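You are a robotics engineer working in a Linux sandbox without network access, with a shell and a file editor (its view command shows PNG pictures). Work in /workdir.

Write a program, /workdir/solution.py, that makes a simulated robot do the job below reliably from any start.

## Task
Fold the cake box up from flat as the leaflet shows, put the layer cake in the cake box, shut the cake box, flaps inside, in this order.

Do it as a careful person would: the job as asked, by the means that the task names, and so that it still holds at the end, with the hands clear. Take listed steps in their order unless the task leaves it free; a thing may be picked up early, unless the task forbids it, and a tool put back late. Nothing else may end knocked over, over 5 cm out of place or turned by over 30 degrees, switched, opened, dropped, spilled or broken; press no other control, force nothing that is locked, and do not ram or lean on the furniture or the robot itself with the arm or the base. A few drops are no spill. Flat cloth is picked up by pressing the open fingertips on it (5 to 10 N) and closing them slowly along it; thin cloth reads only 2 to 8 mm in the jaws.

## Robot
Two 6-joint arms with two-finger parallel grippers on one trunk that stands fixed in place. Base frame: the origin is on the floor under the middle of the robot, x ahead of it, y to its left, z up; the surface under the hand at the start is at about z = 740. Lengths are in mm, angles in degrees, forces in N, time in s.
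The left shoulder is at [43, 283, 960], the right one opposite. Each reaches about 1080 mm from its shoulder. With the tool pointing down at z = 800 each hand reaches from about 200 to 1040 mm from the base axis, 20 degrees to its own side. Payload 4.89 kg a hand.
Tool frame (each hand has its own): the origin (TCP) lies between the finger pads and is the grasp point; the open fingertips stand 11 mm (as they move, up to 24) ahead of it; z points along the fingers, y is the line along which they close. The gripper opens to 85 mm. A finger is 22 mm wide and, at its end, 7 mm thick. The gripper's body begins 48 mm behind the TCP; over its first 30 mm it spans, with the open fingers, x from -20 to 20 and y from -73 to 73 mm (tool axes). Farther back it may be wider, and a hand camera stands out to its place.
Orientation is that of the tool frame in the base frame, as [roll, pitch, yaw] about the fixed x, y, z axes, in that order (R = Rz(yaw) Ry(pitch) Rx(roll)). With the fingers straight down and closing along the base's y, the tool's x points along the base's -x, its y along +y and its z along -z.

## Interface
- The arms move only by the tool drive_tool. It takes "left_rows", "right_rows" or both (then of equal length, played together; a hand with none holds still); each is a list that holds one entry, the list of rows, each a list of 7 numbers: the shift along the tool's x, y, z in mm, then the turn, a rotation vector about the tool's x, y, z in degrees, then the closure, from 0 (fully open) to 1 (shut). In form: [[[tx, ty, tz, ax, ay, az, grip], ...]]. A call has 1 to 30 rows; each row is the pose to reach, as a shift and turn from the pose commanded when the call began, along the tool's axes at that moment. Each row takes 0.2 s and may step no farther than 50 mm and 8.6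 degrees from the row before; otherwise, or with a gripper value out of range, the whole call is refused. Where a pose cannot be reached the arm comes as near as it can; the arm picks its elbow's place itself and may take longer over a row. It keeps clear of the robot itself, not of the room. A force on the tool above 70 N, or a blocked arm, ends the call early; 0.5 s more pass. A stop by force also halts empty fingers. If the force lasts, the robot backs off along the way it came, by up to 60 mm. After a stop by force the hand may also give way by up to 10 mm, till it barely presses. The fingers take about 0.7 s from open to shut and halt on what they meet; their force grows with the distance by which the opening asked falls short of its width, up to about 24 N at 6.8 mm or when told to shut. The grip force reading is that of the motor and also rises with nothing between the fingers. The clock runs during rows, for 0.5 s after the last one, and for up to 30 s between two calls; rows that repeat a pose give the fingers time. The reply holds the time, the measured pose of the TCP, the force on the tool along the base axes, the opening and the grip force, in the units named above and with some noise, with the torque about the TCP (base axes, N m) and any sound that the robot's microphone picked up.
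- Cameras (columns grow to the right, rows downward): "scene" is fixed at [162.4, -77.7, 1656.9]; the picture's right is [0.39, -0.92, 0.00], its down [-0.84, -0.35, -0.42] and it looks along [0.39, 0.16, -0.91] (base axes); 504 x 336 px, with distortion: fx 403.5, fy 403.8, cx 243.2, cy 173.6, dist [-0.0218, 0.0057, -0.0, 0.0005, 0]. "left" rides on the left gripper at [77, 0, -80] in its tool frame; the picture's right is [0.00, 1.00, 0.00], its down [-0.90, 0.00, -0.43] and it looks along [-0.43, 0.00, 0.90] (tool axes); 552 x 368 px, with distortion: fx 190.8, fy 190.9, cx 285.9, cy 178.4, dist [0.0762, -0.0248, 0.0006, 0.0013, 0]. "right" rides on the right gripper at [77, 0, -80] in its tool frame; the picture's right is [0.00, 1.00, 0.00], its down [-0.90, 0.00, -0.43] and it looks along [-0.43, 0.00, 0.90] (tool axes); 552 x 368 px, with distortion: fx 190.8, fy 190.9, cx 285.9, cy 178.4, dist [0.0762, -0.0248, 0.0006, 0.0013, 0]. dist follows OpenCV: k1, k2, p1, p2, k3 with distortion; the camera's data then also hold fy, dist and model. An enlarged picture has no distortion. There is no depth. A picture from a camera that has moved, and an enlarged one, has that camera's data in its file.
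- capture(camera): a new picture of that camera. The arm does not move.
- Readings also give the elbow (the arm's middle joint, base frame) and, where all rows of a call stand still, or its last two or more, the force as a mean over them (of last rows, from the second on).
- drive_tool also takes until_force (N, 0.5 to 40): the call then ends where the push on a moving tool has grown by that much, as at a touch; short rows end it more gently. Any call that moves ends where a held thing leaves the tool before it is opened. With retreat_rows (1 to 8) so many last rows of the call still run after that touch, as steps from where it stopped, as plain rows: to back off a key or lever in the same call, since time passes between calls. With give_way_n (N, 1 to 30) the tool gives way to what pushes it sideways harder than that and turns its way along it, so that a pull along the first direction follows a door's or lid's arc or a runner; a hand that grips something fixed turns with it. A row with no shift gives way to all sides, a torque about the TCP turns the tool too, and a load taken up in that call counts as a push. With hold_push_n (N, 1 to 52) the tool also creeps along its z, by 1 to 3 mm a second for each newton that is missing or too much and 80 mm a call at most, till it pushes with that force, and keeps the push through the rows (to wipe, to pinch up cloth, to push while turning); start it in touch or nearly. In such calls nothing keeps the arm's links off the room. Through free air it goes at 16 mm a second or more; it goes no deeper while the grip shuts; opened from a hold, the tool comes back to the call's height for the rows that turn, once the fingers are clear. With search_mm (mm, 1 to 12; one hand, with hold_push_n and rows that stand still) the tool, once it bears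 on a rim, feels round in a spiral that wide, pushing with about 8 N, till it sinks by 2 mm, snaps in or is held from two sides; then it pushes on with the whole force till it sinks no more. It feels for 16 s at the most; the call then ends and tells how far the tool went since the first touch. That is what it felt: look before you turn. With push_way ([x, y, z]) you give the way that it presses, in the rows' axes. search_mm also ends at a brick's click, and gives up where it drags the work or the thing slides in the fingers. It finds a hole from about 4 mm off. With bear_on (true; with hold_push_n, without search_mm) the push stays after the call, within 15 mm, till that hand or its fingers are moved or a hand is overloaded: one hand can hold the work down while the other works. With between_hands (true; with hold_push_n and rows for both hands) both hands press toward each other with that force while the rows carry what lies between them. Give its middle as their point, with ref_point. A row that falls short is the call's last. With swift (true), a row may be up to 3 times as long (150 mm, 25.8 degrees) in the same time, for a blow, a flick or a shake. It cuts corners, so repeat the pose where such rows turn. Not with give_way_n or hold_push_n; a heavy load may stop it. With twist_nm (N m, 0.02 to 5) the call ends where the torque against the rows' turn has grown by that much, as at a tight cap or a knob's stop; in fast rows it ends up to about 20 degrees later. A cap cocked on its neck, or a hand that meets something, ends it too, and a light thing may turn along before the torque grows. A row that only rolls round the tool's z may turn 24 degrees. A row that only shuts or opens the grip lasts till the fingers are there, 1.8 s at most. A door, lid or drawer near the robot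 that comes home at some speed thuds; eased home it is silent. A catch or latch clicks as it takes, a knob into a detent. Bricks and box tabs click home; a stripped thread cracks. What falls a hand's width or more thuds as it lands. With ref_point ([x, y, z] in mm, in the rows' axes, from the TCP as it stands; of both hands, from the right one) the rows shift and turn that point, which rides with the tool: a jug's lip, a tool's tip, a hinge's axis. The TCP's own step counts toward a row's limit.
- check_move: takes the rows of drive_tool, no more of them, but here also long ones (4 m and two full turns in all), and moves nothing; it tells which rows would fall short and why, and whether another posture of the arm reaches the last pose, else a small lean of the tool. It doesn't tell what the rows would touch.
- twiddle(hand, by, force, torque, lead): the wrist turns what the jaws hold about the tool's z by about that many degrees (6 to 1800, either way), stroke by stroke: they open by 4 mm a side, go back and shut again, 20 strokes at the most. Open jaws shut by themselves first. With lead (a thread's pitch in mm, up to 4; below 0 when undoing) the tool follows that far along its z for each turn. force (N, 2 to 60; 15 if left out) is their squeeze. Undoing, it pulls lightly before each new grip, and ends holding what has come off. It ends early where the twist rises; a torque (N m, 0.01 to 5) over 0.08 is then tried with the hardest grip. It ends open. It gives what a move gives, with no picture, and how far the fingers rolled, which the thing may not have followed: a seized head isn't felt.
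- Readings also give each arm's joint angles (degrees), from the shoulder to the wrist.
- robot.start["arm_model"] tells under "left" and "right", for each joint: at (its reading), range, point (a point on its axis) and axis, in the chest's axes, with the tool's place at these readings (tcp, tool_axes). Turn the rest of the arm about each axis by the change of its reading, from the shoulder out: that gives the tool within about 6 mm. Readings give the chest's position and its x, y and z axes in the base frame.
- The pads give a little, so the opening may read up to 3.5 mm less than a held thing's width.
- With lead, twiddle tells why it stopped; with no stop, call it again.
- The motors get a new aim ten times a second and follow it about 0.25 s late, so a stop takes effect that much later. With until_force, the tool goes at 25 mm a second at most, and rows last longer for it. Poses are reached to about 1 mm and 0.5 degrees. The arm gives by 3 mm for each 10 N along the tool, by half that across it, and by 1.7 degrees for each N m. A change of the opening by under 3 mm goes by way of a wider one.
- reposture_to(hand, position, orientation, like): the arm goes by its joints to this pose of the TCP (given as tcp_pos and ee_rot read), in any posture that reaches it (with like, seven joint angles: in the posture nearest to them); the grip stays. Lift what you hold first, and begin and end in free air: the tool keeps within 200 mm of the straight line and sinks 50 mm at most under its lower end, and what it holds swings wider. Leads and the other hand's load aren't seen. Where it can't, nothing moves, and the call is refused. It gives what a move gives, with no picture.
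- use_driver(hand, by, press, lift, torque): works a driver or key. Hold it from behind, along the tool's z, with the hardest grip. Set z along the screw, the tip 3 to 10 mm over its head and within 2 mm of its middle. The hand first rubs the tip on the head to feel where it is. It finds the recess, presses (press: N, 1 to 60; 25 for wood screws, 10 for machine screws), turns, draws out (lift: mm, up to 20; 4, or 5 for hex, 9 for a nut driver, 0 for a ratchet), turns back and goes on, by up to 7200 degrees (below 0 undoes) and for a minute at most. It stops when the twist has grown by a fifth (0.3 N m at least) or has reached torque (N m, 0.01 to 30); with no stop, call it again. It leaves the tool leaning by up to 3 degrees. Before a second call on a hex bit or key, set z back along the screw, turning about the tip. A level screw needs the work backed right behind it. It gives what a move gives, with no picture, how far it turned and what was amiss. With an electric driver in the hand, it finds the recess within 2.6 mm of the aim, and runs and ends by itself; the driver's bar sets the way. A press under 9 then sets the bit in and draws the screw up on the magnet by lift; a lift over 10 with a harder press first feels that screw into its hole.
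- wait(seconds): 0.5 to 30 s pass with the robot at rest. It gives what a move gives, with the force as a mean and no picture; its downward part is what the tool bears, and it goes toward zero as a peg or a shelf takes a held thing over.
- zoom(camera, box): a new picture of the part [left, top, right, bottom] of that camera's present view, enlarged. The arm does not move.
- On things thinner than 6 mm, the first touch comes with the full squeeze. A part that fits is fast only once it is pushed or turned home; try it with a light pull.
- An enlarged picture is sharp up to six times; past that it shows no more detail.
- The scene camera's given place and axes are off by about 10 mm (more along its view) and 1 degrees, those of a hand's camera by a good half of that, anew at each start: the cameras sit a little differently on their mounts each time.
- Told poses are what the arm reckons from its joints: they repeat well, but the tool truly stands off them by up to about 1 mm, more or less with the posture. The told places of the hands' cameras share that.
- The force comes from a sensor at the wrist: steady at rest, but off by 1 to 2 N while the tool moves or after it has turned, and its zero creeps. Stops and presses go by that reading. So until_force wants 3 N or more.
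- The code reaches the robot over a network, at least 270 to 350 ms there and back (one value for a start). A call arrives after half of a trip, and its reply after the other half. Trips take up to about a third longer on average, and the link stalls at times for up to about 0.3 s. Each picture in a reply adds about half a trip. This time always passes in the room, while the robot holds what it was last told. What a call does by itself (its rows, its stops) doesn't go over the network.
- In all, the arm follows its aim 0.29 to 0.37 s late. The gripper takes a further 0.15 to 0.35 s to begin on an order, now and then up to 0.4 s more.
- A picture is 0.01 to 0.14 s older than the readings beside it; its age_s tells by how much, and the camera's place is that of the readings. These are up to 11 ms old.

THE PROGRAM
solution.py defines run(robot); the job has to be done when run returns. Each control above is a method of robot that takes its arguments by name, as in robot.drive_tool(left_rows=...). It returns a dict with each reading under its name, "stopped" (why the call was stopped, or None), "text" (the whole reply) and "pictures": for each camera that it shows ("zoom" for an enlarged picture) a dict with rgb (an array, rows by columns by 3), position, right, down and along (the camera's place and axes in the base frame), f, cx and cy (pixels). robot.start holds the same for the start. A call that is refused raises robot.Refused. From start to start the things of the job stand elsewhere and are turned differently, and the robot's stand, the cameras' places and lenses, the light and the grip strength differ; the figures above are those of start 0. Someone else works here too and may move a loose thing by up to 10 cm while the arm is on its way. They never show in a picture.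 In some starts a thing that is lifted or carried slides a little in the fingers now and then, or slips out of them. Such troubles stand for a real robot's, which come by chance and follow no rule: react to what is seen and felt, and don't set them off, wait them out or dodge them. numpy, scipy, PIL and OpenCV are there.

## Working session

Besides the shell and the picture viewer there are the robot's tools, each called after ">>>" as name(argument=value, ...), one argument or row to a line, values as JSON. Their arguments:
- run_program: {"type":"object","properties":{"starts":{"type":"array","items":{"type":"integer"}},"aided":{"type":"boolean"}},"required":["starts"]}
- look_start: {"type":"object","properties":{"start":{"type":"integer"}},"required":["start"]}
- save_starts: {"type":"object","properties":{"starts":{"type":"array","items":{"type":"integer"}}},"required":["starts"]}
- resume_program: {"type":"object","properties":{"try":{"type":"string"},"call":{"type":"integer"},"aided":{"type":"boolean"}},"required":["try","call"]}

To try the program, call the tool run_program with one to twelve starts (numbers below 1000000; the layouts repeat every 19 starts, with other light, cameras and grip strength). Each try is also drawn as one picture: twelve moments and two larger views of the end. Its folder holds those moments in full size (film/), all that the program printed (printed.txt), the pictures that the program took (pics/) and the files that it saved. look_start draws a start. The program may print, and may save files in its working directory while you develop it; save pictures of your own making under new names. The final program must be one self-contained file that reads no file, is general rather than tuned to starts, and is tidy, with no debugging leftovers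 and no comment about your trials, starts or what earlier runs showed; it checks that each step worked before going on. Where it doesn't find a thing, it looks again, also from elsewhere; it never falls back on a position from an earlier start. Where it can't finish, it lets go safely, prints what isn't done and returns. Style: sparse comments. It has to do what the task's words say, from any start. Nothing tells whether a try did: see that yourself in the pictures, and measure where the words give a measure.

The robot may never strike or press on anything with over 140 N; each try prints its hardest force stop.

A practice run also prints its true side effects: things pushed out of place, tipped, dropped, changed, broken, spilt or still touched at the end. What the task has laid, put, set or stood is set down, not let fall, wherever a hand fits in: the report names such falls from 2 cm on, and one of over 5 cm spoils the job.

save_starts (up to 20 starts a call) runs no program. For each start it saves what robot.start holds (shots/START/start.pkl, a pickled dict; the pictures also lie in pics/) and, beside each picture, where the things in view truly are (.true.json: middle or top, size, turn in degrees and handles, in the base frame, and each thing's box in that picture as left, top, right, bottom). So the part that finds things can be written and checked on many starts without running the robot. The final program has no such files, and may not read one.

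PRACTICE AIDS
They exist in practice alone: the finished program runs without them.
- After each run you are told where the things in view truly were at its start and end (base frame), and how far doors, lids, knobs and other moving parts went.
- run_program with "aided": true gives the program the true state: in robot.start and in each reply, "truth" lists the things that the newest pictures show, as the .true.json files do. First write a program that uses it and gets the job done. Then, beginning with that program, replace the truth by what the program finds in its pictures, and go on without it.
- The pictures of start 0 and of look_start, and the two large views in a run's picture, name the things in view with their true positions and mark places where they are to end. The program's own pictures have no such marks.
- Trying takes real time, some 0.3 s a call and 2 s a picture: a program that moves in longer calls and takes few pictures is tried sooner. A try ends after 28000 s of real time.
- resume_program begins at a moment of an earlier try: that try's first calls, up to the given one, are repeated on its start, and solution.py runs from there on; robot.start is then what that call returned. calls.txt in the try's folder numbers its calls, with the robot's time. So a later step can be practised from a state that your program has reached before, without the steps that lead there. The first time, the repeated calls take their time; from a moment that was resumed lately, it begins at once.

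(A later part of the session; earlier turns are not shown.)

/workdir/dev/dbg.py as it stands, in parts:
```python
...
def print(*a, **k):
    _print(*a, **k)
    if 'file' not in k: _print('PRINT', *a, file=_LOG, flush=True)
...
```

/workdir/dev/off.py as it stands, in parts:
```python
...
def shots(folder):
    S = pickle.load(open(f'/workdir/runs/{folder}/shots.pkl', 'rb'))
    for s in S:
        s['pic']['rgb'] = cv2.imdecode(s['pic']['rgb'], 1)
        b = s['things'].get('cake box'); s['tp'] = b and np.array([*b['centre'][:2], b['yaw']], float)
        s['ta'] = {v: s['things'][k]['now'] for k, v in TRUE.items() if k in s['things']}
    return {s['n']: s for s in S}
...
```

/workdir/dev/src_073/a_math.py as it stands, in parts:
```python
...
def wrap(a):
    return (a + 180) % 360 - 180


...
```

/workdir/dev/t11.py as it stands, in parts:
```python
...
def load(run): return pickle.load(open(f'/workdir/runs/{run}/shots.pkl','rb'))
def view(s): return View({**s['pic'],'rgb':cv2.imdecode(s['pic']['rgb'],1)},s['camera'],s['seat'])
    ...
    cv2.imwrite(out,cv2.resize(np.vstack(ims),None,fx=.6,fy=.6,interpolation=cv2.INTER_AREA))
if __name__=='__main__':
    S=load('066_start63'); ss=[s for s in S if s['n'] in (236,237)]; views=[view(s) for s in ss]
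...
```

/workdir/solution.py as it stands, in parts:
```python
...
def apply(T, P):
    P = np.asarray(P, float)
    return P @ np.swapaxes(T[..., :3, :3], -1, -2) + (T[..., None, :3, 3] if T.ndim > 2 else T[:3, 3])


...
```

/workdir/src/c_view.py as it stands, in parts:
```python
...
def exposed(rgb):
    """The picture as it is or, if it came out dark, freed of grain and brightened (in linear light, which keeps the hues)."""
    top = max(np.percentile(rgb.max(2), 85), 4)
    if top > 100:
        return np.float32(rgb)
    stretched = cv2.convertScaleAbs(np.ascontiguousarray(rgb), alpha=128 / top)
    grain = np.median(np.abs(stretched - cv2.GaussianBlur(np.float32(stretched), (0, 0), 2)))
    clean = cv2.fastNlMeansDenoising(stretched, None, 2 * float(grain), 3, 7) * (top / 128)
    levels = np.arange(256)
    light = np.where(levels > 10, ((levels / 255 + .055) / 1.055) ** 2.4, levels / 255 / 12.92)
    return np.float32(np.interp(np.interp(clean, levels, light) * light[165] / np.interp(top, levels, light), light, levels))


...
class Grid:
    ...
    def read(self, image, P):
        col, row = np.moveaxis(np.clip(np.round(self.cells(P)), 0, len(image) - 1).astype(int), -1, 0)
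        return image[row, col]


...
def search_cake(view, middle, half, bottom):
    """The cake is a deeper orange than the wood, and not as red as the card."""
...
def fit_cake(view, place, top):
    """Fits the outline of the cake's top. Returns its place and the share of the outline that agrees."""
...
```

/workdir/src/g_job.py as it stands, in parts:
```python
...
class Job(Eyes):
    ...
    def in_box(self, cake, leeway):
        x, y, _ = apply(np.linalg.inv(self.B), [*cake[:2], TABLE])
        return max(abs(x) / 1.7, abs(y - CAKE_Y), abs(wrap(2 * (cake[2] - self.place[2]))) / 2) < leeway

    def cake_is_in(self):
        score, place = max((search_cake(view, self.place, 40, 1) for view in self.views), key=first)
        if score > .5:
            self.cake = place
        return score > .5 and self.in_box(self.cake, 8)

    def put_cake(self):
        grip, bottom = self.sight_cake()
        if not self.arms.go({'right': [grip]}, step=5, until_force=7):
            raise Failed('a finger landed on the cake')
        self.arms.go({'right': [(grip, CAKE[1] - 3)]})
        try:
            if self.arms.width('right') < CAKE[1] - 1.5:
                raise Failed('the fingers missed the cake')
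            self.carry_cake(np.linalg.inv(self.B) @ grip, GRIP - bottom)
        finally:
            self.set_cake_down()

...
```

```bash
cd /workdir; sed -n '/cake in/,$p' runs/083_start5067/log.txt | cut -c1-150 | head -40; for s in 5123 5004 5090; do grep -E "^    cake|survey" runs/083_start$s/log.txt | cut -c1-130; done; grep -E "^[a-z]|PRINT" runs/083_start5090/log.txt | cut -c1-70 | tr '\n' ';'; cat > dev/t25.py <<'E'
import sys; sys.path.insert(0,'/workdir/dev')
from t11 import *
S=[s for s in load('083_start5067') if s['doing'].startswith('putting')]
ims=[]
for s in S[:22]:
    v=view(s); c=s['things']['layer cake']; tp=np.array([*c['centre'][:2],c['yaw']]); bottom=c['centre'][2]-15-740
    sc,p=search_cake(v,tp,130,bottom); q,sh=fit_cake(v,p,bottom+30)
    print(s['n'],s['camera'],round(v.pic['position'][2]),'true',tp,bottom,'score',round(sc,2),p,q,round(sh,2),'wood',round(v.wood_warm,3),round(v.wood_red,3))
    if len(ims)<6 and s['camera']=='right':
        orange = np.clip((v.warm - v.wood_warm + v.red - v.wood_red - .05) / .06, -1, 1)
        image = np.where(v.red > v.level, -1, orange) * (1 - v.hidden)
        ims.append(np.hstack([np.uint8(v.rgb[...,::-1]),cv2.cvtColor(np.uint8((image+1)*127),cv2.COLOR_GRAY2BGR)]))
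cv2.imwrite('pics/m.png',cv2.resize(np.vstack([np.hstack(ims[i:i+2]) for i in (0,2,4)]),None,fx=.75,fy=.75,interpolation=cv2.INTER_AREA))
E
python3 dev/t25.py
```

```text
    cake in False err[0.9 5.0 -1.0] [-250.6 100.9 0.0]
put_cake [] #223
    cake [626.7 -81.5 127.1] err[0.8 1.6 -3.9]
    glance l err[1.2 -1.7 0.3] d0.8 sh0.92 n143
    glance l err[0.8 -1.0 0.2] d0.3 sh0.86 n117
    set down: width 53.2 grip 12.0
      #236 stop: stopped in row 15 (right hand): the force on the tool changed by as much as was asked; the commanded pose now 
    down at 6.1 [742.0, 772.0]
  look #240 t436 [776.0 147.1 78.8] err[0.3 -0.9 -0.2] sh0.77 ridge=92/86 inner=87/93 w+=47/44 w-=45/43 flap=84/82
    cake in False err[1.3 -0.3 -3.0] [0.0 8.6 0.0]
put_cake [] #240
PRINT putting the cake in: the cake cannot be made out
  look #294 t536 [776.2 147.2 79.2] err[0.4 -1.2 0.2] sh0.84 ridge=92/86 inner=87/93 w+=47/44 w-=46/43 flap=83/82
    cake in False err[-5.0 9.1 0.2] [6.7 -0.3 0.0]
put_cake [] #294
PRINT putting the cake in: the cake cannot be made out
  look #348 t635 [776.4 147.6 78.9] err[0.8 -1.2 -0.1] sh0.65 ridge=92/86 inner=87/93 w+=47/44 w-=44/43 flap=84/82
    cake in False err[-5.0 8.8 -0.1] [6.2 0.1 0.0]
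put_cake [] #348
PRINT putting the cake in: the cake cannot be made out
  look #402 t736 [776.6 147.3 79.3] err[0.6 -1.6 0.3] sh0.75 ridge=92/86 inner=87/93 w+=47/44 w-=47/43 flap=83/82
    cake in False err[-25.7 1.1 -2.0] [26.8 9.1 0.0]
put_cake [] #402
PRINT putting the cake in: the cake cannot be made out
  look #456 t837 [776.8 147.3 79.2] err[0.6 -1.7 0.2] sh0.71 ridge=92/86 inner=87/93 w+=47/44 w-=46/43 flap=81/82
    cake in False err[-4.9 8.8 0.1] [6.4 0.6 0.0]
PRINT Not done: putting the cake in and what comes after it (it did not work in five attempts).
before wait s+=89 s-=89 e+=90 e-=90 front=89 ridge=86 inner=93 w+=44 w-=43 flap=82
end #460 t864 s+=89 s-=89 e+=90 e-=90 front=89 ridge=86 inner=93 w+=44 w-=43 flap=82
survey #9 t14 [391.7 144.1 102.1] err[1.1 0.1 0.1] sh1.00 cake [453.8 -169.9 93.0] err[-2.2 -2.1 0.0]
    cake in False err[-2.2 -2.1 0.0] [-265.0 94.6 0.0]
    cake [454.3 -169.1 92.5] err[-3.0 -1.5 -0.5]
    cake in True err[-3.6 -0.8 2.0] [1.6 10.1 0.0]
survey #9 t13 [406.5 192.6 251.5] err[1.2 0.9 -0.5] sh0.97 cake [420.7 -130.9 176.3] err[1.3 0.0 0.3]
    cake in False err[1.3 0.0 0.3] [-240.9 -6.7 0.0]
    cake [422.4 -130.9 176.3] err[-0.4 -0.2 0.3]
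    cake in True err[4.9 -0.2 -1.0] [-5.5 9.3 0.0]
survey #9 t13 [467.6 142.4 77.7] err[0.3 0.5 -0.3] sh0.92 cake [565.5 -209.8 156.6] err[1.9 1.8 1.6]
    cake in False err[1.9 1.8 1.6] [-260.6 -49.0 0.0]
    cake [567.6 -203.4 166.0] err[2.7 -4.9 11.0]
    cake in True err[-9.1 0.9 0.0] [-11.8 12.2 0.0]
survey #9 t13 [467.6 142.4 77.7] err[0.3 0.5 -0.3] sh0.92 cake [565.5 ;fold_side [1, 'left', 0, 0] #10;slide [] #28;fold_side [-1, 'right'] #39;fold_ear [1] #56;fold_ear [-1] #69;hook_inner [] #82;raise_front [] #100;raise_front [] #124;lock_front [] #145;PRINT locking the front wall: the inner wall jammed on the ears;lock_front [] #167;slide [] #199;crease_wing [1] #210;crease_wing [-1] #227;crease_flap [] #244;put_cake [] #264;crease_lid [] #287;tuck_lid [] #305;push_home [] #319;push_home [] #340;PRINT The box is folded up and shut, with the cake in it.;before wait s+=89 s-=89 e+=90 e-=90 front=89 ridge=90 inner=89 back=91;end #362 t711 s+=89 s-=89 e+=90 e-=90 front=89 ridge=90 inner=89 back=;225 left 1030 true [625. -82. -49.] 12.0 score 0.43 [633. -88. 128.] [636.7 -85.4 130.2] 0.45 wood 0.194 -0.012
227 right 1030 true [625. -82. -49.] 12.0 score 0.81 [627. -84. 131.] [624.4 -82.5 134.1] 0.63 wood 0.23 0.027
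229 right 925 true [625. -82. -49.] 12.0 score 0.75 [629. -84. 131.] [626.  -80.8 131.5] 0.57 wood 0.229 0.024
232 left 1030 true [626. -81. -50.] 12.0 score 0.31 [626. -71. 126.] [626.1 -72.2 128.9] 0.33 wood 0.194 -0.012
234 left 1030 true [698. 163. -98.] 28.0 score 0.37 [706. 179.  93.] [705.2 183.5  81.7] 0.4 wood 0.193 -0.012
239 left 1030 true [768. 150. -98.] 2.0 score 0.49 [772. 176.  80.] [770.  164.9  81.2] 0.89 wood 0.193 -0.011
240 right 1028 true [768. 150. -98.] 2.0 score 0.39 [766. 148.  80.] [767.1 146.5  82.1] 0.74 wood 0.23 0.027
242 left 1030 true [768. 150. -98.] 2.0 score 0.26 [658. 168.  70.] [658. 168.  70.] 0.0 wood 0.193 -0.012
244 right 1030 true [768. 150. -98.] 2.0 score 0.28 [768. 158.  80.] [774.3 168.1  78.4] 0.55 wood 0.228 0.032
246 right 1134 true [768. 150. -98.] 2.0 score 0.32 [770. 176.  83.] [775.3 184.9  77.5] 0.57 wood 0.227 0.03
248 left 1135 true [768. 150. -98.] 2.0 score 0.64 [770. 148.  80.] [768.3 149.7  81.3] 0.75 wood 0.177 -0.01
249 right 1133 true [768. 150. -98.] 2.0 score 0.68 [772. 158.  80.] [767.3 145.8  85.1] 0.62 wood 0.229 0.021
250 scene 1695 true [768. 150. -98.] 2.0 score 0.88 [782. 154.  83.] [780.5 154.2  81.9] 0.66 wood 0.224 0.013
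252 right 924 true [768. 150. -98.] 2.0 score 0.2 [760. 168.  83.] [755.9 182.9  76.3] 0.67 wood 0.225 0.037
254 right 1134 true [768. 150. -98.] 2.0 score 0.36 [774. 182.  80.] [773.4 187.3  82.5] 0.68 wood 0.235 0.027
256 left 1135 true [768. 150. -98.] 2.0 score 0.62 [768. 148.  80.] [768.1 149.8  81.1] 0.75 wood 0.177 -0.01
257 right 1134 true [768. 150. -98.] 2.0 score 0.51 [770. 154.  80.] [766.6 147.4  80.2] 0.6 wood 0.228 0.023
258 scene 1695 true [768. 150. -98.] 2.0 score 0.88 [782. 154.  83.] [780.7 154.3  82.1] 0.65 wood 0.224 0.013
260 right 924 true [768. 150. -98.] 2.0 score 0.32 [766. 162.  88.] [780.2 174.3  84.5] 0.71 wood 0.233 0.032
262 right 1134 true [768. 150. -98.] 2.0 score 0.32 [768. 178.  59.] [765.6 176.4  50.5] 0.58 wood 0.232 0.026
264 left 1135 true [768. 150. -98.] 2.0 score 0.64 [768. 148.  80.] [768.3 149.4  81.4] 0.79 wood 0.177 -0.01
265 right 1133 true [768. 150. -98.] 2.0 score 0.46 [768. 150.  80.] [767.8 147.1  82.6] 0.66 wood 0.225 0.024
```

View /workdir/pics/m.png

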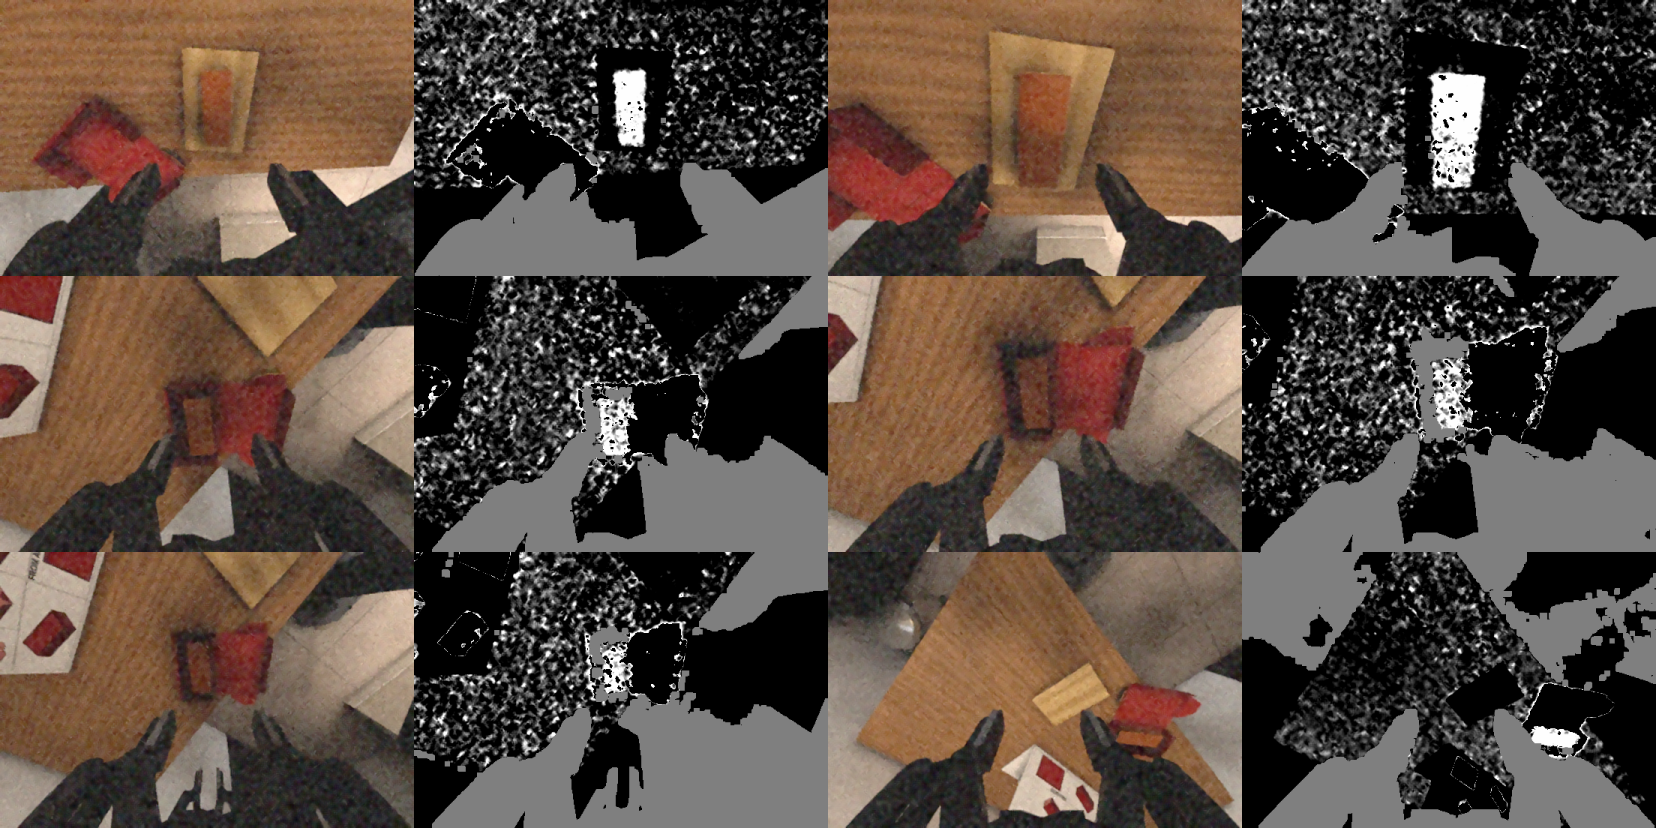

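```bash
cd /workdir; ls runs/*/shots.pkl | wc -l; nproc; cat > dev/t26.py <<'E'
import sys,glob; sys.path.insert(0,'/workdir/dev')
import t11
from t11 import *
from multiprocessing import Pool
def grab(f):
    S=pickle.load(open(f,'rb')); out=[]
    put=[i for i,s in enumerate(S) if s['doing'].startswith('putting') and 'layer cake' in s['things']]
    if not put: return out
    first_=put[0]
    for i in put[:9]:
        s=S[i]; c=s['things']['layer cake']; bottom=c['centre'][2]-755; tp=np.array([*c['centre'][:2],c['yaw']])
        if s['camera']=='scene': continue
        if 10<bottom<14 and s['camera']=='right': kind='board'
        elif bottom<4 and np.linalg.norm(tp[:2]-s['place'][:2])<25 and (S[i+1]['n']==s['n']+1 or S[i-1]['n']==s['n']-1): kind='box'
        else: continue
        out.append(dict(s,run=f.split('/')[1],kind=kind,tp=tp,bottom=bottom))
    for s in S[first_-2:first_]: out.append(dict(s,run=f.split('/')[1],kind='empty',tp=s['place'],bottom=1))
    return out
fs=[f for f in sorted(glob.glob('runs/*/shots.pkl')) if int(f[5:8])>=55]
C=sum(map(grab,fs),[]); pickle.dump(C,open('dev/cakes.pkl','wb')); print(len(fs),len(C))
E
python3 dev/t26.py; cat > dev/t27.py <<'E'
import sys,glob; sys.path.insert(0,'/workdir/dev')
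import t11
from t11 import *
from multiprocessing import Pool
C=pickle.load(open('dev/cakes.pkl','rb'))
def one(s):
    v=view(s)
    sc,p=t11.search_cake(v,s['tp'] if s['kind']=='board' else s['place'],130 if s['kind']=='board' else 40,12 if s['kind']=='board' else 1)
    return sc,np.linalg.norm((p-s['tp'])[:2])
def report():
    with Pool(4) as p: R=np.array(p.map(one,C))
    for kind in ('board','box','empty'):
        ix=[i for i,s in enumerate(C) if s['kind']==kind]; r=R[ix]
        print(kind,len(ix),'pct',np.round(np.percentile(r[:,0],[0,2,10,50,90,100]),2).tolist(),'err90/max',np.round(np.percentile(r[:,1],[90,100]),1).tolist())
        o=np.argsort(r[:,0]*(-1 if kind=='empty' else 1))[:7]; print('   ',[(C[ix[j]]['run'],C[ix[j]]['camera'][0],round(float(r[j,0]),2),round(r[j,1])) for j in o])
    best={}
    for s,r in zip(C,R):
        if s['kind']=='box': best[s['run']]=max(best.get(s['run'],(0,0)),tuple(r))
    print('best of pair',[(k,round(float(v[0]),2),round(v[1])) for k,v in sorted(best.items(),key=lambda kv:kv[1])[:6]],len(best))
if __name__=='__main__': report()
E
time python3 dev/t27.py
```

```text
110
2
68 366
board 132 pct [0.15, 0.23, 0.74, 0.89, 0.91, 0.92] err90/max [4.0, 173.2]
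    [('066_start66', 'r', 0.15, 173), ('066_start66', 'r', 0.16, 52), ('066_start61', 'r', 0.16, 100), ('066_start59', 'r', 0.28, 0), ('070_start127', 'r', 0.3, 4), ('066_start59', 'r', 0.52, 3), ('083_start5090', 'r', 0.61, 4)]
box 112 pct [0.39, 0.48, 0.56, 0.75, 0.92, 0.94] err90/max [12.6, 32.1]
    [('083_start5067', 'r', 0.39, 3), ('083_start2312', 'l', 0.42, 29), ('070_start127', 'l', 0.48, 28), ('082_start5219', 'l', 0.49, 32), ('083_start5067', 'l', 0.49, 26), ('066_start70', 'l', 0.49, 8), ('070_start89', 'l', 0.5, 8)]
empty 122 pct [0.07, 0.12, 0.14, 0.2, 0.25, 0.28] err90/max [96.5, 107.6]
    [('063_start1155', 'l', 0.28, 85), ('063_start36', 'l', 0.28, 92), ('070_start53', 'l', 0.28, 80), ('063_start42', 'l', 0.27, 89), ('066_start66', 'l', 0.27, 86), ('066_start59', 'l', 0.27, 103), ('066_start61', 'l', 0.27, 101)]
best of pair [('070_start127', 0.48, 28), ('083_start5067', 0.49, 26), ('083_start5090', 0.64, 9), ('083_start5004', 0.75, 5), ('083_start5123', 0.87, 4), ('082_start5238', 0.88, 3)] 57
real	0m13.361s
user	0m25.113s
sys	0m0.513s
```

```bash
cd /workdir; cat > dev/t28.py <<'E'
import sys; sys.path.insert(0,'/workdir/dev')
import t11
from t11 import *
C=[s for s in pickle.load(open('dev/cakes.pkl','rb')) if s['run'].startswith('083_start5') and s['camera']=='right' and s['kind']!='empty']
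def make(h,win,post=0):
    def ex(rgb):
        top = max(np.percentile(rgb.max(2), 85), 4)
        st = cv2.convertScaleAbs(np.ascontiguousarray(rgb), alpha=128 / top)
        grain = np.median(np.abs(st - cv2.GaussianBlur(np.float32(st), (0, 0), 2)))
        clean = cv2.fastNlMeansDenoising(st, None, h * float(grain), *win) * (top / 128)
        if post: clean=cv2.GaussianBlur(clean,(0,0),post)
        levels = np.arange(256)
        light = np.where(levels > 10, ((levels / 255 + .055) / 1.055) ** 2.4, levels / 255 / 12.92)
        return np.float32(np.interp(np.interp(clean, levels, light) * light[165] / np.interp(top, levels, light), light, levels))
    return ex
print([(s['run'][-4:],s['kind']) for s in C])
for a in [(2,(3,7)),(2.5,(3,7)),(3,(3,7)),(2.5,(3,9)),(2,(3,7),.8),(2.5,(3,7),.8),(1.6,(5,15)),(2.2,(5,9))]:
    t11.exposed=make(*a); out=[]
    for s in C:
        v=view(s); b=12 if s['kind']=='board' else 1
        sc,p=search_cake(v,s['tp'],130 if b>1 else 40,b); q,sh=fit_cake(v,p,b+30)
        out.append(f"{sc:.2f}"+(f"/{np.linalg.norm((q-s['tp'])[:2]):.0f}/{wrap(2*(q[2]-s['tp'][2]))/2:.0f}" if b>1 else ''))
    print(a,' '.join(out))
E
python3 dev/t28.py; sed -n '/^push_home/,$p' runs/083_start5090/log.txt | grep -E "look|glance|push_home" | cut -c1-170
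```

```text
[('5004', 'board'), ('5004', 'board'), ('5004', 'box'), ('5067', 'board'), ('5067', 'board'), ('5067', 'box'), ('5090', 'board'), ('5090', 'board'), ('5090', 'board'), ('5090', 'board'), ('5090', 'board'), ('5123', 'board'), ('5123', 'board'), ('5123', 'box')]
(2, (3, 7)) 0.83/2/-0 0.82/1/0 0.75 0.81/1/3 0.75/2/1 0.39 0.78/3/2 0.61/14/-9 0.71/2/0 0.66/11/-8 0.68/2/1 0.89/3/0 0.85/3/-1 0.86
(2.5, (3, 7)) 0.83/2/0 0.83/1/0 0.77 0.82/1/0 0.76/2/-3 0.41 0.78/4/1 0.61/12/-7 0.73/2/0 0.66/11/-8 0.69/2/0 0.89/3/0 0.85/3/-1 0.88
(3, (3, 7)) 0.83/2/0 0.83/1/0 0.78 0.82/1/1 0.76/2/-3 0.40 0.79/4/1 0.61/13/-9 0.74/2/0 0.67/11/-8 0.70/3/5 0.88/3/0 0.85/3/-0 0.88
(2.5, (3, 9)) 0.84/2/0 0.85/0/0 0.82 0.83/0/3 0.80/1/-3 0.44 0.81/3/1 0.66/5/0 0.78/2/0 0.69/6/-1 0.76/2/1 0.88/3/0 0.85/3/-0 0.88
(2, (3, 7), 0.8) 0.83/2/0 0.83/1/0 0.78 0.82/1/1 0.76/1/1 0.40 0.79/3/2 0.62/12/-7 0.73/2/0 0.67/11/-8 0.70/2/0 0.88/3/0 0.85/3/-1 0.88
(2.5, (3, 7), 0.8) 0.84/2/0 0.84/1/0 0.79 0.83/1/2 0.77/1/1 0.42 0.80/4/1 0.63/11/-7 0.75/2/0 0.67/5/0 0.72/2/0 0.88/3/0 0.85/3/-1 0.89
(1.6, (5, 15)) 0.87/2/1 0.86/0/1 0.83 0.83/1/0 0.85/1/1 0.46 0.83/3/1 0.69/4/0 0.82/3/1 0.73/4/1 0.81/3/0 0.88/3/0 0.86/3/-0 0.87
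(2.2, (5, 9)) 0.85/2/1 0.86/1/0 0.81 0.84/1/3 0.81/1/1 0.43 0.81/3/1 0.64/5/-0 0.78/2/0 0.69/4/-0 0.76/1/-1 0.88/3/1 0.85/3/-0 0.88
push_home [] #319
    glance lr err[-0.8 0.6 0.3] d0.4 sh0.82 n310
  look #340 t626 [525.2 51.9 94.0] err[-0.0 0.8 0.0] sh0.92 w+=88/87 w-=88/87 flap=89/80 back=61/61 lid=113/114
push_home [] #340
    glance lr err[-0.3 0.2 -0.1] d0.7 sh0.90 n287
  look #359 t687 [528.5 52.3 94.5] err[0.2 -0.5 -0.5] sh0.88 w+=88/87 w-=88/87 flap=89/90 back=90/91 lid=90/90
```

```bash
cd /workdir; sed -i 's/for r in p.map(job,.*): print(r)/for r in p.map(job,[(2.5,0,165,(3,9)),(2.0,0,165,(3,9)),(2.2,0,165,(5,9))]): print(r)/' dev/t24.py; python3 dev/t24.py; sed -n '/^crease_lid/,$p' runs/083_start5090/log.txt | cut -c1-150; grep -c "^push_home" runs/0[6-8]*/log.txt | grep -v ":[01]$"; cat src/e_poses.py | sed -n '/def lid_stop/,$p'
```

```text
(2.5, 0, 165, (3, 9)) mean share 0.763 med d 1.1 carry 0.82/2.9 0.57/2.0 0.79/1.5 0.60/2.0 0.51/2.8 0.51/1.1 0.67/1.4
(2.0, 0, 165, (3, 9)) mean share 0.770 med d 1.1 carry 0.82/2.4 0.56/2.0 0.72/1.5 0.58/0.6 0.54/2.7 0.60/2.2 0.66/1.2
(2.2, 0, 165, (5, 9)) mean share 0.763 med d 1.4 carry 0.80/2.7 0.53/1.9 0.75/2.3 0.62/1.9 0.57/2.5 0.59/2.6 0.70/0.9
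crease_lid [] #287
    glance lr err[-1.5 -0.8 -0.1] d1.4 sh0.76 n233
    go r[-2.4 -0.4 3.6] err[-0.1 -0.8 -0.1] w+=44 w-=44 flap=80
    go r[0.5 0.2 -0.2] err[-0.1 0.2 -0.1] w+=44 w-=44 flap=80
    go r[-0.0 4.6 0.4] err[0.9 0.2 -0.1] back=-1 w+=44 w-=44 flap=90
    go r[-1.4 7.0 0.3] err[0.9 0.2 -0.1] back=-1 w+=44 w-=44 flap=90
    catch off -0.9 d -3.1 z 1.0 at 0.3 in 86 f[-1.4 7.0 0.3]
    go r[0.5 0.8 -0.2] err[0.9 0.2 -0.1] back=65 lid=34 w+=44 w-=44 flap=68
    go r[0.3 1.2 0.7] err[0.9 1.2 -0.1] back=92 lid=46 w+=44 w-=44 flap=68
    go r[0.4 2.0 1.2] err[0.9 0.2 -1.1] back=92 lid=68 w+=17 w-=17 flap=68
    go r[0.8 0.1 0.4] err[0.9 1.2 -1.1] back=49 lid=33 w+=33 w-=33 flap=68
  look #305 t536 [512.6 49.1 92.2] err[0.2 0.4 0.2] sh0.81 w+=35/33 w-=41/33 flap=81/68 back=48/49 lid=34/33
tuck_lid [] #305
    glance lr err[0.9 2.6 1.1] d2.3 sh0.93 n287
    guide [47.5 34.2 62.0 62.0 0.6 -29.3] l[-2.9 -0.1 -4.4] r[-1.2 -0.4 2.4] err[0.2 0.4 0.2] back=49 lid=33 w+=33 w-=33 flap=68
    guide [58.1 41.9 68.0 62.0 0.6] l[-0.4 0.9 0.1] r[-0.2 0.1 -0.2] err[0.2 0.4 0.2] back=63 lid=35 w+=35 w-=33 flap=68
    guide [58.1 41.9 68.0 41.0] l[3.4 0.9 1.0] r[-1.4 -0.6 -1.1] err[0.2 0.4 0.2] back=61 lid=38 w+=97 w-=98 flap=68
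    guide [52.0 95.0 47.5 41.0] l[1.8 -0.1 1.7] r[-1.4 0.6 -0.3] err[0.1 -0.6 0.2] back=54 lid=92 w+=96 w-=98 flap=68
    guide [52.0 95.0 47.5 57.0] l[0.0 0.5 1.1] r[-0.0 -0.1 -0.5] err[-1.9 -0.6 0.2] back=56 lid=91 w+=87 w-=87 flap=68
    guide [67.0 101.0 48.0 58.0] l[0.6 2.4 5.2] r[0.2 2.7 4.5] err[-1.7 6.4 1.2] back=65 lid=97 w+=87 w-=87 flap=63
    guide [67.0 101.0 48.0 58.0 1.0 -15.0] l[0.6 0.3 0.1] r[-0.3 -0.1 -0.9] err[-1.7 6.4 1.2] back=65 lid=95 w+=87 w-=87 flap=63
  look #319 t561 [518.1 50.5 91.4] err[-0.5 0.9 0.4] sh0.85 w+=88/87 w-=88/87 flap=81/63 back=65/65 lid=94/95
push_home [] #319
    glance lr err[-0.8 0.6 0.3] d0.4 sh0.82 n310
    go right tip[-2.3 61.9 32.4] l[-1.4 -1.9 24.3] r[0.8 8.3 2.7] err[-1.0 14.9 -0.6] back=67 lid=94 w+=87 w-=87 flap=67
    go right tip[-2.5 58.8 33.3] l[-2.9 -1.5 24.8] r[0.1 6.3 2.9] err[-1.0 14.9 -0.6] back=72 lid=89 w+=87 w-=87 flap=75
    go right tip[-2.7 55.3 32.4] l[2.3 -0.9 3.2] r[-0.2 0.3 -0.2] err[-1.0 14.9 -0.6] back=77 lid=93 w+=87 w-=87 flap=81
    go right tip[-2.7 54.3 31.6] l[2.0 -1.4 3.6] r[0.2 1.0 -0.6] err[-1.0 14.9 -0.6] back=78 lid=92 w+=87 w-=87 flap=83
    go right tip[-3.1 52.4 31.6] l[2.1 -1.7 3.4] r[0.2 1.2 0.2] err[-1.0 14.9 -0.6] back=81 lid=89 w+=87 w-=87 flap=86
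    go right tip[-3.6 79.1 32.3] l[1.7 -1.2 3.0] r[-0.0 -1.0 0.0] err[-1.0 14.9 -0.6] back=81 lid=88 w+=87 w-=87 flap=86
    go left tip[-4.5 -31.0 59.2] l[2.6 -1.0 -1.2] r[-0.1 -0.9 0.1] err[-1.0 14.9 -0.6] back=81 lid=88 w+=87 w-=87 flap=86
    go left tip[-3.3 -32.0 63.5] l[1.9 -0.7 -0.9] r[-0.4 -0.7 -0.3] err[0.0 9.9 -1.6] back=65 lid=102 w+=87 w-=87 flap=80
    go left tip[-2.5 -28.4 58.1] l[0.4 -0.3 -0.5] r[-0.2 -0.5 -0.1] err[-1.0 8.0 -2.6] back=61 lid=114 w+=87 w-=87 flap=80
  look #340 t626 [525.2 51.9 94.0] err[-0.0 0.8 0.0] sh0.92 w+=88/87 w-=88/87 flap=89/80 back=61/61 lid=113/114
push_home [] #340
    glance lr err[-0.3 0.2 -0.1] d0.7 sh0.90 n287
    go right tip[-3.6 58.7 32.2] l[1.8 -2.2 -1.1] r[0.7 1.8 0.6] err[0.2 3.8 0.0] back=88 lid=93 w+=87 w-=87 flap=87
    go right tip[-3.2 57.8 32.1] l[1.8 -2.1 -0.8] r[-0.6 1.4 -0.2] err[0.2 3.8 0.0] back=89 lid=91 w+=87 w-=87 flap=89
    go right tip[-3.3 56.4 31.9] l[2.0 -2.7 -0.9] r[0.6 2.6 0.1] err[0.2 3.8 0.0] back=91 lid=90 w+=87 w-=87 flap=91
    go right tip[-3.6 55.1 32.3] l[1.6 -4.4 -1.8] r[-0.2 3.9 1.1] err[0.3 4.8 0.0] back=91 lid=89 w+=87 w-=87 flap=91
    go right tip[-3.3 54.4 32.4] l[2.3 -5.5 -2.1] r[-1.0 5.5 1.2] err[0.3 4.8 0.0] back=91 lid=89 w+=87 w-=87 flap=91
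    go right tip[-3.2 79.3 31.9] l[2.1 -2.1 -1.2] r[0.4 0.3 -0.1] err[0.2 3.8 0.0] back=91 lid=89 w+=87 w-=87 flap=91
    go left tip[-3.6 -27.4 52.4] l[1.2 -1.1 -1.7] r[0.0 0.0 -0.5] err[0.2 2.8 -1.0] back=91 lid=89 w+=87 w-=87 flap=91
    go left tip[-1.8 -28.7 56.4] l[1.6 -1.1 -1.1] r[0.1 -0.0 -0.4] err[0.2 2.8 -1.0] back=91 lid=89 w+=87 w-=87 flap=91
    go left tip[-1.8 -28.6 58.2] l[-0.4 0.4 -0.6] r[0.3 0.1 -0.2] err[0.2 2.8 -1.0] back=91 lid=90 w+=87 w-=87 flap=90
  look #359 t687 [528.5 52.3 94.5] err[0.2 -0.5 -0.5] sh0.88 w+=88/87 w-=88/87 flap=89/90 back=90/91 lid=90/90
PRINT The box is folded up and shut, with the cake in it.
before wait s+=89 s-=89 e+=90 e-=90 front=89 ridge=90 inner=89 back=91 lid=90 w+=87 w-=87 flap=90
end #362 t711 s+=89 s-=89 e+=90 e-=90 front=89 ridge=90 inner=89 back=91 lid=90 w+=87 w-=87 flap=90
runs/066_start58/log.txt:2
runs/066_start68/log.txt:2
runs/083_start5090/log.txt:2
def lid_stop(z):
    """One fingertip before the front wall, and one as a ceiling for the lid to slide under."""
    return tool((8, 6, 43.3 + z), 0, (11, -30, tips(60)), (20, -10)), 60


def lid_finger(z):
    return tool((8, -28, 42.8 + z), 0, (11, 0, TIP), (20, -10)), 0


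# A shut finger whose narrow face stands d outside of a crease, at height z.
def end_finger(k, crease, y):
    return lambda d, z: tool((k * (crease + d), y, z), outward(k), (-11, 0, TIP))


def front_finger(crease):
    return lambda d, z: tool((15, crease - d, z), 90, (11, 0, TIP))


def rear_finger(crease, x, lean=0):
    return lambda d, z: tool((x, crease + d, z), 90, (-11, 0, TIP), (lean, 0))


def ear_finger(k, a):
    """The shut fingertip rolls on the ear's outer face, corner after corner, so that it does not drag the side along."""
    corner, radius = ((-11, 7), 46) if a < 34 else ((-7, 13), 39) if a < 90 else ((7, 13), 25)
    x, y = [94, -47.4] - radius * np.array([sind(a), cosd(a)]) - corner + .8 * np.array([cosd(a), -sind(a)])
    return tool((k * x, y, np.interp(a, [0, 90], [7, 14])), outward(k), (0, 0, TIP))


def straddle(front, inner, lean, slack=0):
    """One finger behind the front wall and one on the inner wall, for these angles of the two."""
    way = lambda a: np.array([-cosd(a), sind(a)])
    foot, across = np.array([-49.5, .8]), way(180 - lean)
    top = foot + 42.2 * way(front)
    ridge = top + 4.8 * way(front + np.interp(inner, [85, 160, 180], [8, 25, 55]))
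    touch = ridge + 25 * way(front + inner) + (.8 + 7 * max(0, sind(180 - front - inner - lean))) * way(front + inner - 90)
    normal = way(front + 90)
    width = slack + max(((touch - foot) @ normal + .8) / (across @ normal), (touch - ridge) @ across + .8, (touch - top) @ across + .8)
    return tool((20, *touch), 0, (0, -width / 2, tips(width)), (0, -lean)), width


def ridge_finger(z):
    return tool((-52, -48 + max(0, 46 - z) / 4, z), 180, (11, 0, TIP), (-20, 0)), 0


def lid_guide(k, back, lid, along, x, slant=1, below=-.8):
    """An open hand at one end of the lid: the inner finger on the lid, the outer one beside the wing."""
    point = (k * x, *lid_point(back, lid, along, below))
    return tool(point, 90 - 28 * slant * k, (-11, -25 * k, tips(50)), (15 * slant * k, 0)), 50


def cake_grip(x, y, z, heading=180):
    return tool((x, y, z), heading, (0, 0, tips(CAKE[1])))


def wall_grip(k, flip, z=12):
    return tool((k * 92.5, 0, z), 90 * flip, (0, 0, TIP))
```

```bash
cd /workdir; python3 - <<'E'
p='src/c_view.py'; s=open(p).read()
s=s.replace("None, 2 * float(grain), 3, 7)","None, 2.2 * float(grain), 3, 9)"); open(p,'w').write(s)
p='src/g_job.py'; s=open(p).read()
old=s[s.index("        score, place = max((search_cake(view, self.place, 40, 1)"):s.index("    def put_cake")]
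print(old)
s=s.replace(old,'''        finds = (search_cake(view, self.place, 40, 1) for view in self.views)
        return any(score > .36 and self.in_box(place, 8) for score, place in finds)

''')
open(p,'w').write(s)
E
cat > dev/t29.py <<'E'
import sys; sys.path.insert(0,'/workdir/dev')
from t11 import *
C=pickle.load(open('dev/cakes.pkl','rb')); G={}
for s in C:
    if s['kind']!='board': G.setdefault((s['run'],s['kind']),[]).append(s)
bad=0
for (run,kind),ss in G.items():
    j=Job.__new__(Job); j.place=ss[0]['place']; j.views=[view(s) for s in ss[:2]]
    r=j.cake_is_in()
    if r!=(kind=='box'): bad+=1; print(run,kind,r,[(s['n'],s['camera']) for s in ss], apply(np.linalg.inv(j.B),[*ss[0]['tp'][:2],740]))
print(len(G),'groups',bad,'wrong')
E
python3 dev/t29.py; dev/build.sh dbg.py && python3 dev/fake.py 19 | tail -4; dev/build.sh; cp solution.py dev/solution_084.py; cp -r src dev/src_084; python3 -m pyflakes solution.py; grep -n -i -E "truth|pickle|open\(|debug|start [0-9]" solution.py
```

```text
        score, place = max((search_cake(view, self.place, 40, 1) for view in self.views), key=first)
        if score > .5:
            self.cake = place
        return score > .5 and self.in_box(self.cake, 8)


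070_start127 box False [(249, 'left')] [2.6 9.5 0. ]
118 groups 1 wrong
PRINT The box is folded up and shut, with the cake in it.
before wait 
end #252 t442 
 10.625262022018433
python3.13: No module named pyflakes
```

>>> run_program(
  starts=[2318,2319,2320,2321,2323,2325,2327,2329,2330,2331,2333,2335],
)

```text
start 2318: the program ran to its end; ended at 519 s after 278 calls; force stops 0; side effects: none; picture: runs/084_start2318/film.png
truly, at the start (base frame, mm): cake box middle [437.0, 150.0, 741.0], turned -40.0 degrees; layer cake middle [497.0, -134.0, 767.0], turned -42.0 degrees; cake box inside top [437.0, 151.0, 742.0], turned -40.0 degrees; cake board middle [497.0, -134.0, 746.0], turned -46.0 degrees; box leaflet middle [782.0, 163.0, 873.0], turned -97.0 degrees; cake box lid flap middle [566.0, 304.0, 741.0], turned to 0.0 degrees (shut 90.0, open 0.0); cake box right lid wing middle [606.0, 192.0, 741.0], turned to 0.0 degrees (shut 90.0, open 0.0); cake box lid middle [525.0, 256.0, 741.0], turned to 0.0 degrees (shut 90.0, open 0.0); cake box right front ear middle [474.0, 22.0, 741.0], turned to -0.0 degrees (shut 90.0, open 0.0); cake box back wall middle [482.0, 204.0, 741.0], turned to 0.0 degrees (shut 90.0, open 0.0); cake box left lid wing middle [449.0, 324.0, 741.0], turned to 0.0 degrees (shut 90.0, open 0.0); cake box right side middle [522.0, 78.0, 741.0], turned to -0.0 degrees (shut 90.0, open 0.0); cake box left side middle [351.0, 223.0, 741.0], turned to -0.0 degrees (shut 90.0, open 0.0); cake box inner wall middle [361.0, 61.0, 741.0], turned to -0.0 degrees (shut 90.0, open 0.0); cake box wall top middle [376.0, 78.0, 741.0], turned to -0.0 degrees (shut 90.0, open 0.0); cake box front wall middle [391.0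, 96.0, 741.0], turned to -0.0 degrees (shut 90.0, open 0.0)
truly, at the end (base frame, mm): cake box inside top [506.0, 140.0, 742.0], turned 106.0 degrees; cake box lid middle [504.0, 139.0, 782.0], turned to 90.6 degrees (shut 90.0, open 0.0); cake box right lid wing middle [482.0, 225.0, 767.0], turned to 87.4 degrees (shut 90.0, open 0.0); cake box left lid wing middle [530.0, 55.0, 767.0], turned to 87.4 degrees (shut 90.0, open 0.0); cake box right side middle [482.0, 228.0, 762.0], turned to 89.4 degrees (shut 90.0, open 0.0); cake box left side middle [532.0, 53.0, 762.0], turned to 89.4 degrees (shut 90.0, open 0.0); cake box wall top middle [553.0, 153.0, 783.0], turned to 92.3 degrees (shut 90.0, open 0.0); cake box back wall middle [459.0, 127.0, 762.0], turned to 90.3 degrees (shut 90.0, open 0.0); cake box inner wall middle [550.0, 152.0, 762.0], turned to 86.7 degrees (shut 90.0, open 0.0); cake box front wall middle [555.0, 154.0, 762.0], turned to 89.3 degrees (shut 90.0, open 0.0); cake board middle [497.0, -134.0, 746.0], turned -46.0 degrees; box leaflet middle [782.0, 163.0, 873.0], turned -97.0 degrees
truly, parts that move: cake box lid flap turns from 90 (shut) to 0 (open) degrees: 0 at the start, 0 to 154.4 on the way, 89.7 at the end; cake box right lid wing turns from 90 (shut) to 0 (open) degrees: 0 at the start, 0 to 100.7 on the way, 87.4 at the end; cake box lid turns from 90 (shut) to 0 (open) degrees: 0 at the start, 0 to 96.8 on the way, 90.6 at the end; cake box right front ear turns from 90 (shut) to 0 (open) degrees: -0 at the start, -39.7 to 141.6 on the way, 89.5 at the end; cake box back wall turns from 90 (shut) to 0 (open) degrees: 0 at the start, -0.5 to 92.1 on the way, 90.3 at the end; cake box left lid wing turns from 90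 (shut) to 0 (open) degrees: 0 at the start, 0 to 98.2 on the way, 87.4 at the end; cake box right side turns from 90 (shut) to 0 (open) degrees: -0 at the start, -0 to 154.2 on the way, 89.4 at the end; cake box left side turns from 90 (shut) to 0 (open) degrees: -0 at the start, -0 to 156.1 on the way, 89.4 at the end
The box is folded up and shut, with the cake in it.

start 2319: the program ran to its end; ended at 615 s after 323 calls; force stops 0; side effects: none; picture: runs/084_start2319/film.png
truly, at the start (base frame, mm): cake box middle [358.0, 244.0, 741.0], turned -68.0 degrees; layer cake middle [419.0, -29.0, 767.0], turned 81.0 degrees; cake box inside top [359.0, 244.0, 742.0], turned -68.0 degrees; cake board middle [419.0, -29.0, 746.0], turned 77.0 degrees; cake box right lid wing middle [527.0, 203.0, 741.0], turned to 0.0 degrees (shut 90.0, open 0.0); cake box right side middle [400.0, 140.0, 741.0], turned to -0.0 degrees (shut 90.0, open 0.0); box leaflet middle [719.0, 265.0, 873.0], turned -78.0 degrees; cake box left lid wing middle [448.0, 392.0, 741.0], turned to 0.0 degrees (shut 90.0, open 0.0); cake box right front ear middle [332.0, 112.0, 741.0], turned to -0.0 degrees (shut 90.0, open 0.0); cake box lid flap middle [543.0, 321.0, 741.0], turned to 0.0 degrees (shut 90.0, open 0.0); cake box lid middle [485.0, 296.0, 741.0], turned to 0.0 degrees (shut 90.0, open 0.0); cake box back wall middle [423.0, 271.0, 741.0], turned to 0.0 degrees (shut 90.0, open 0.0); cake box left side middle [315.0, 348.0, 741.0], turned to -0.0 degrees (shut 90.0, open 0.0); cake box front wall middle [292.0, 217.0, 741.0], turned to -0.0 degrees (shut 90.0, open 0.0); cake box wall top middle [271.0, 208.0, 741.0], turned to -0.0 degrees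 (shut 90.0, open 0.0); cake box inner wall middle [250.0, 199.0, 741.0], turned to -0.0 degrees (shut 90.0, open 0.0)
truly, at the end (base frame, mm): cake box inside top [492.0, 186.0, 742.0], turned 84.0 degrees; cake box lid middle [491.0, 186.0, 783.0], turned to 89.1 degrees (shut 90.0, open 0.0); cake box right lid wing middle [503.0, 274.0, 768.0], turned to 87.3 degrees (shut 90.0, open 0.0); cake box left lid wing middle [484.0, 98.0, 767.0], turned to 87.3 degrees (shut 90.0, open 0.0); cake box right side middle [503.0, 277.0, 762.0], turned to 89.0 degrees (shut 90.0, open 0.0); cake box left side middle [483.0, 95.0, 762.0], turned to 89.0 degrees (shut 90.0, open 0.0); cake box wall top middle [540.0, 181.0, 783.0], turned to 88.8 degrees (shut 90.0, open 0.0); cake box back wall middle [444.0, 191.0, 762.0], turned to 91.2 degrees (shut 90.0, open 0.0); cake box inner wall middle [538.0, 181.0, 762.0], turned to 90.2 degrees (shut 90.0, open 0.0); cake box front wall middle [543.0, 181.0, 762.0], turned to 89.3 degrees (shut 90.0, open 0.0); cake board middle [419.0, -29.0, 746.0], turned 77.0 degrees; box leaflet middle [719.0, 265.0, 873.0], turned -78.0 degrees
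truly, parts that move: cake box right lid wing turns from 90 (shut) to 0 (open) degrees: 0 at the start, 0 to 97.7 on the way, 87.3 at the end; cake box right side turns from 90 (shut) to 0 (open) degrees: -0 at the start, -0 to 155.7 on the way, 89 at the end; cake box left lid wing turns from 90 (shut) to 0 (open) degrees: 0 at the start, 0 to 99.5 on the way, 87.3 at the end; cake box right front ear turns from 90 (shut) to 0 (open) degrees: -0 at the start, -45.6 to 140.8 on the way, 89.5 at the end; cake box lid flap turns from 90 (shut) to 0 (open) degrees: 0 at the start, 0 to 152.9 on the way, 91.4 at the end; cake box lid turns from 90 (shut) to 0 (open) degrees: 0 at the start, 0 to 93.1 on the way, 89.1 at the end; cake box back wall turns from 90 (shut) to 0 (open) degrees: 0 at the start, -1.2 to 92.1 on the way, 91.2 at the end; cake box left side turns from 90 (shut) to 0 (open) degrees: -0 at the start, -0.1 to 155.1 on the way, 89 at the end
The box is folded up and shut, with the cake in it.

start 2320: the program ran to its end; ended at 526 s after 274 calls; force stops 0; side effects: none; picture: runs/084_start2320/film.png
truly, at the start (base frame, mm): cake box middle [460.0, 197.0, 741.0], turned -32.0 degrees; layer cake middle [469.0, -185.0, 767.0], turned -112.0 degrees; cake box inside top [461.0, 199.0, 742.0], turned -32.0 degrees; cake box lid flap middle [566.0, 369.0, 741.0], turned to 0.0 degrees (shut 90.0, open 0.0); cake box lid middle [533.0, 315.0, 741.0], turned to 0.0 degrees (shut 90.0, open 0.0); cake box right lid wing middle [621.0, 263.0, 741.0], turned to 0.0 degrees (shut 90.0, open 0.0); cake box left lid wing middle [447.0, 371.0, 741.0], turned to 0.0 degrees (shut 90.0, open 0.0); cake box back wall middle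 [497.0, 258.0, 741.0], turned to 0.0 degrees (shut 90.0, open 0.0); box leaflet middle [752.0, 175.0, 873.0], turned -88.0 degrees; cake board middle [469.0, -185.0, 746.0], turned -116.0 degrees; cake box right side middle [556.0, 139.0, 741.0], turned to -0.0 degrees (shut 90.0, open 0.0); cake box left side middle [365.0, 256.0, 741.0], turned to -0.0 degrees (shut 90.0, open 0.0); cake box right front ear middle [517.0, 76.0, 741.0], turned to -0.0 degrees (shut 90.0, open 0.0); cake box front wall middle [423.0, 137.0, 741.0], turned to -0.0 degrees (shut 90.0, open 0.0); cake box wall top middle [411.0, 117.0, 741.0], turned to -0.0 degrees (shut 90.0, open 0.0); cake box left front ear middle [326.0, 193.0, 741.0], turned to -0.0 degrees (shut 90.0, open 0.0)
truly, at the end (base frame, mm): cake box inside top [482.0, 97.0, 742.0], turned 117.0 degrees; cake box lid middle [481.0, 97.0, 782.0], turned to 89.7 degrees (shut 90.0, open 0.0); cake box right lid wing middle [443.0, 176.0, 767.0], turned to 87.3 degrees (shut 90.0, open 0.0); cake box left lid wing middle [523.0, 19.0, 767.0], turned to 87.3 degrees (shut 90.0, open 0.0); cake box right side middle [442.0, 179.0, 762.0], turned to 89.1 degrees (shut 90.0, open 0.0); cake box left side middle [524.0, 16.0, 762.0], turned to 89.1 degrees (shut 90.0, open 0.0); cake box wall top middle [526.0, 119.0, 783.0], turned to 89.9 degrees (shut 90.0, open 0.0); cake box back wall middle [439.0, 76.0, 762.0], turned to 91.2 degrees (shut 90.0, open 0.0); cake box inner wall middle [523.0, 118.0, 762.0], turned to 89.1 degrees (shut 90.0, open 0.0); cake box front wall middle [528.0, 120.0, 762.0], turned to 89.3 degrees (shut 90.0, open 0.0); cake board middle [469.0, -185.0, 746.0], turned -116.0 degrees; box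 leaflet middle [752.0, 175.0, 873.0], turned -88.0 degrees
truly, parts that move: cake box lid flap turns from 90 (shut) to 0 (open) degrees: 0 at the start, 0 to 154.6 on the way, 90.7 at the end; cake box lid turns from 90 (shut) to 0 (open) degrees: 0 at the start, 0 to 94.2 on the way, 89.7 at the end; cake box right lid wing turns from 90 (shut) to 0 (open) degrees: 0 at the start, 0 to 98.6 on the way, 87.3 at the end; cake box left lid wing turns from 90 (shut) to 0 (open) degrees: 0 at the start, 0 to 98.3 on the way, 87.3 at the end; cake box back wall turns from 90 (shut) to 0 (open) degrees: 0 at the start, -0.6 to 92.1 on the way, 91.2 at the end; cake box right side turns from 90 (shut) to 0 (open) degrees: -0 at the start, -0 to 154.6 on the way, 89.1 at the end; cake box left side turns from 90 (shut) to 0 (open) degrees: -0 at the start, -0 to 157.2 on the way, 89.1 at the end; cake box right front ear turns from 90 (shut) to 0 (open) degrees: -0 at the start, -40.4 to 142.5 on the way, 89.5 at the end
The box is folded up and shut, with the cake in it.

start 2321: the program ran to its end; ended at 531 s after 276 calls; force stops 0; side effects: none; picture: runs/084_start2321/film.png
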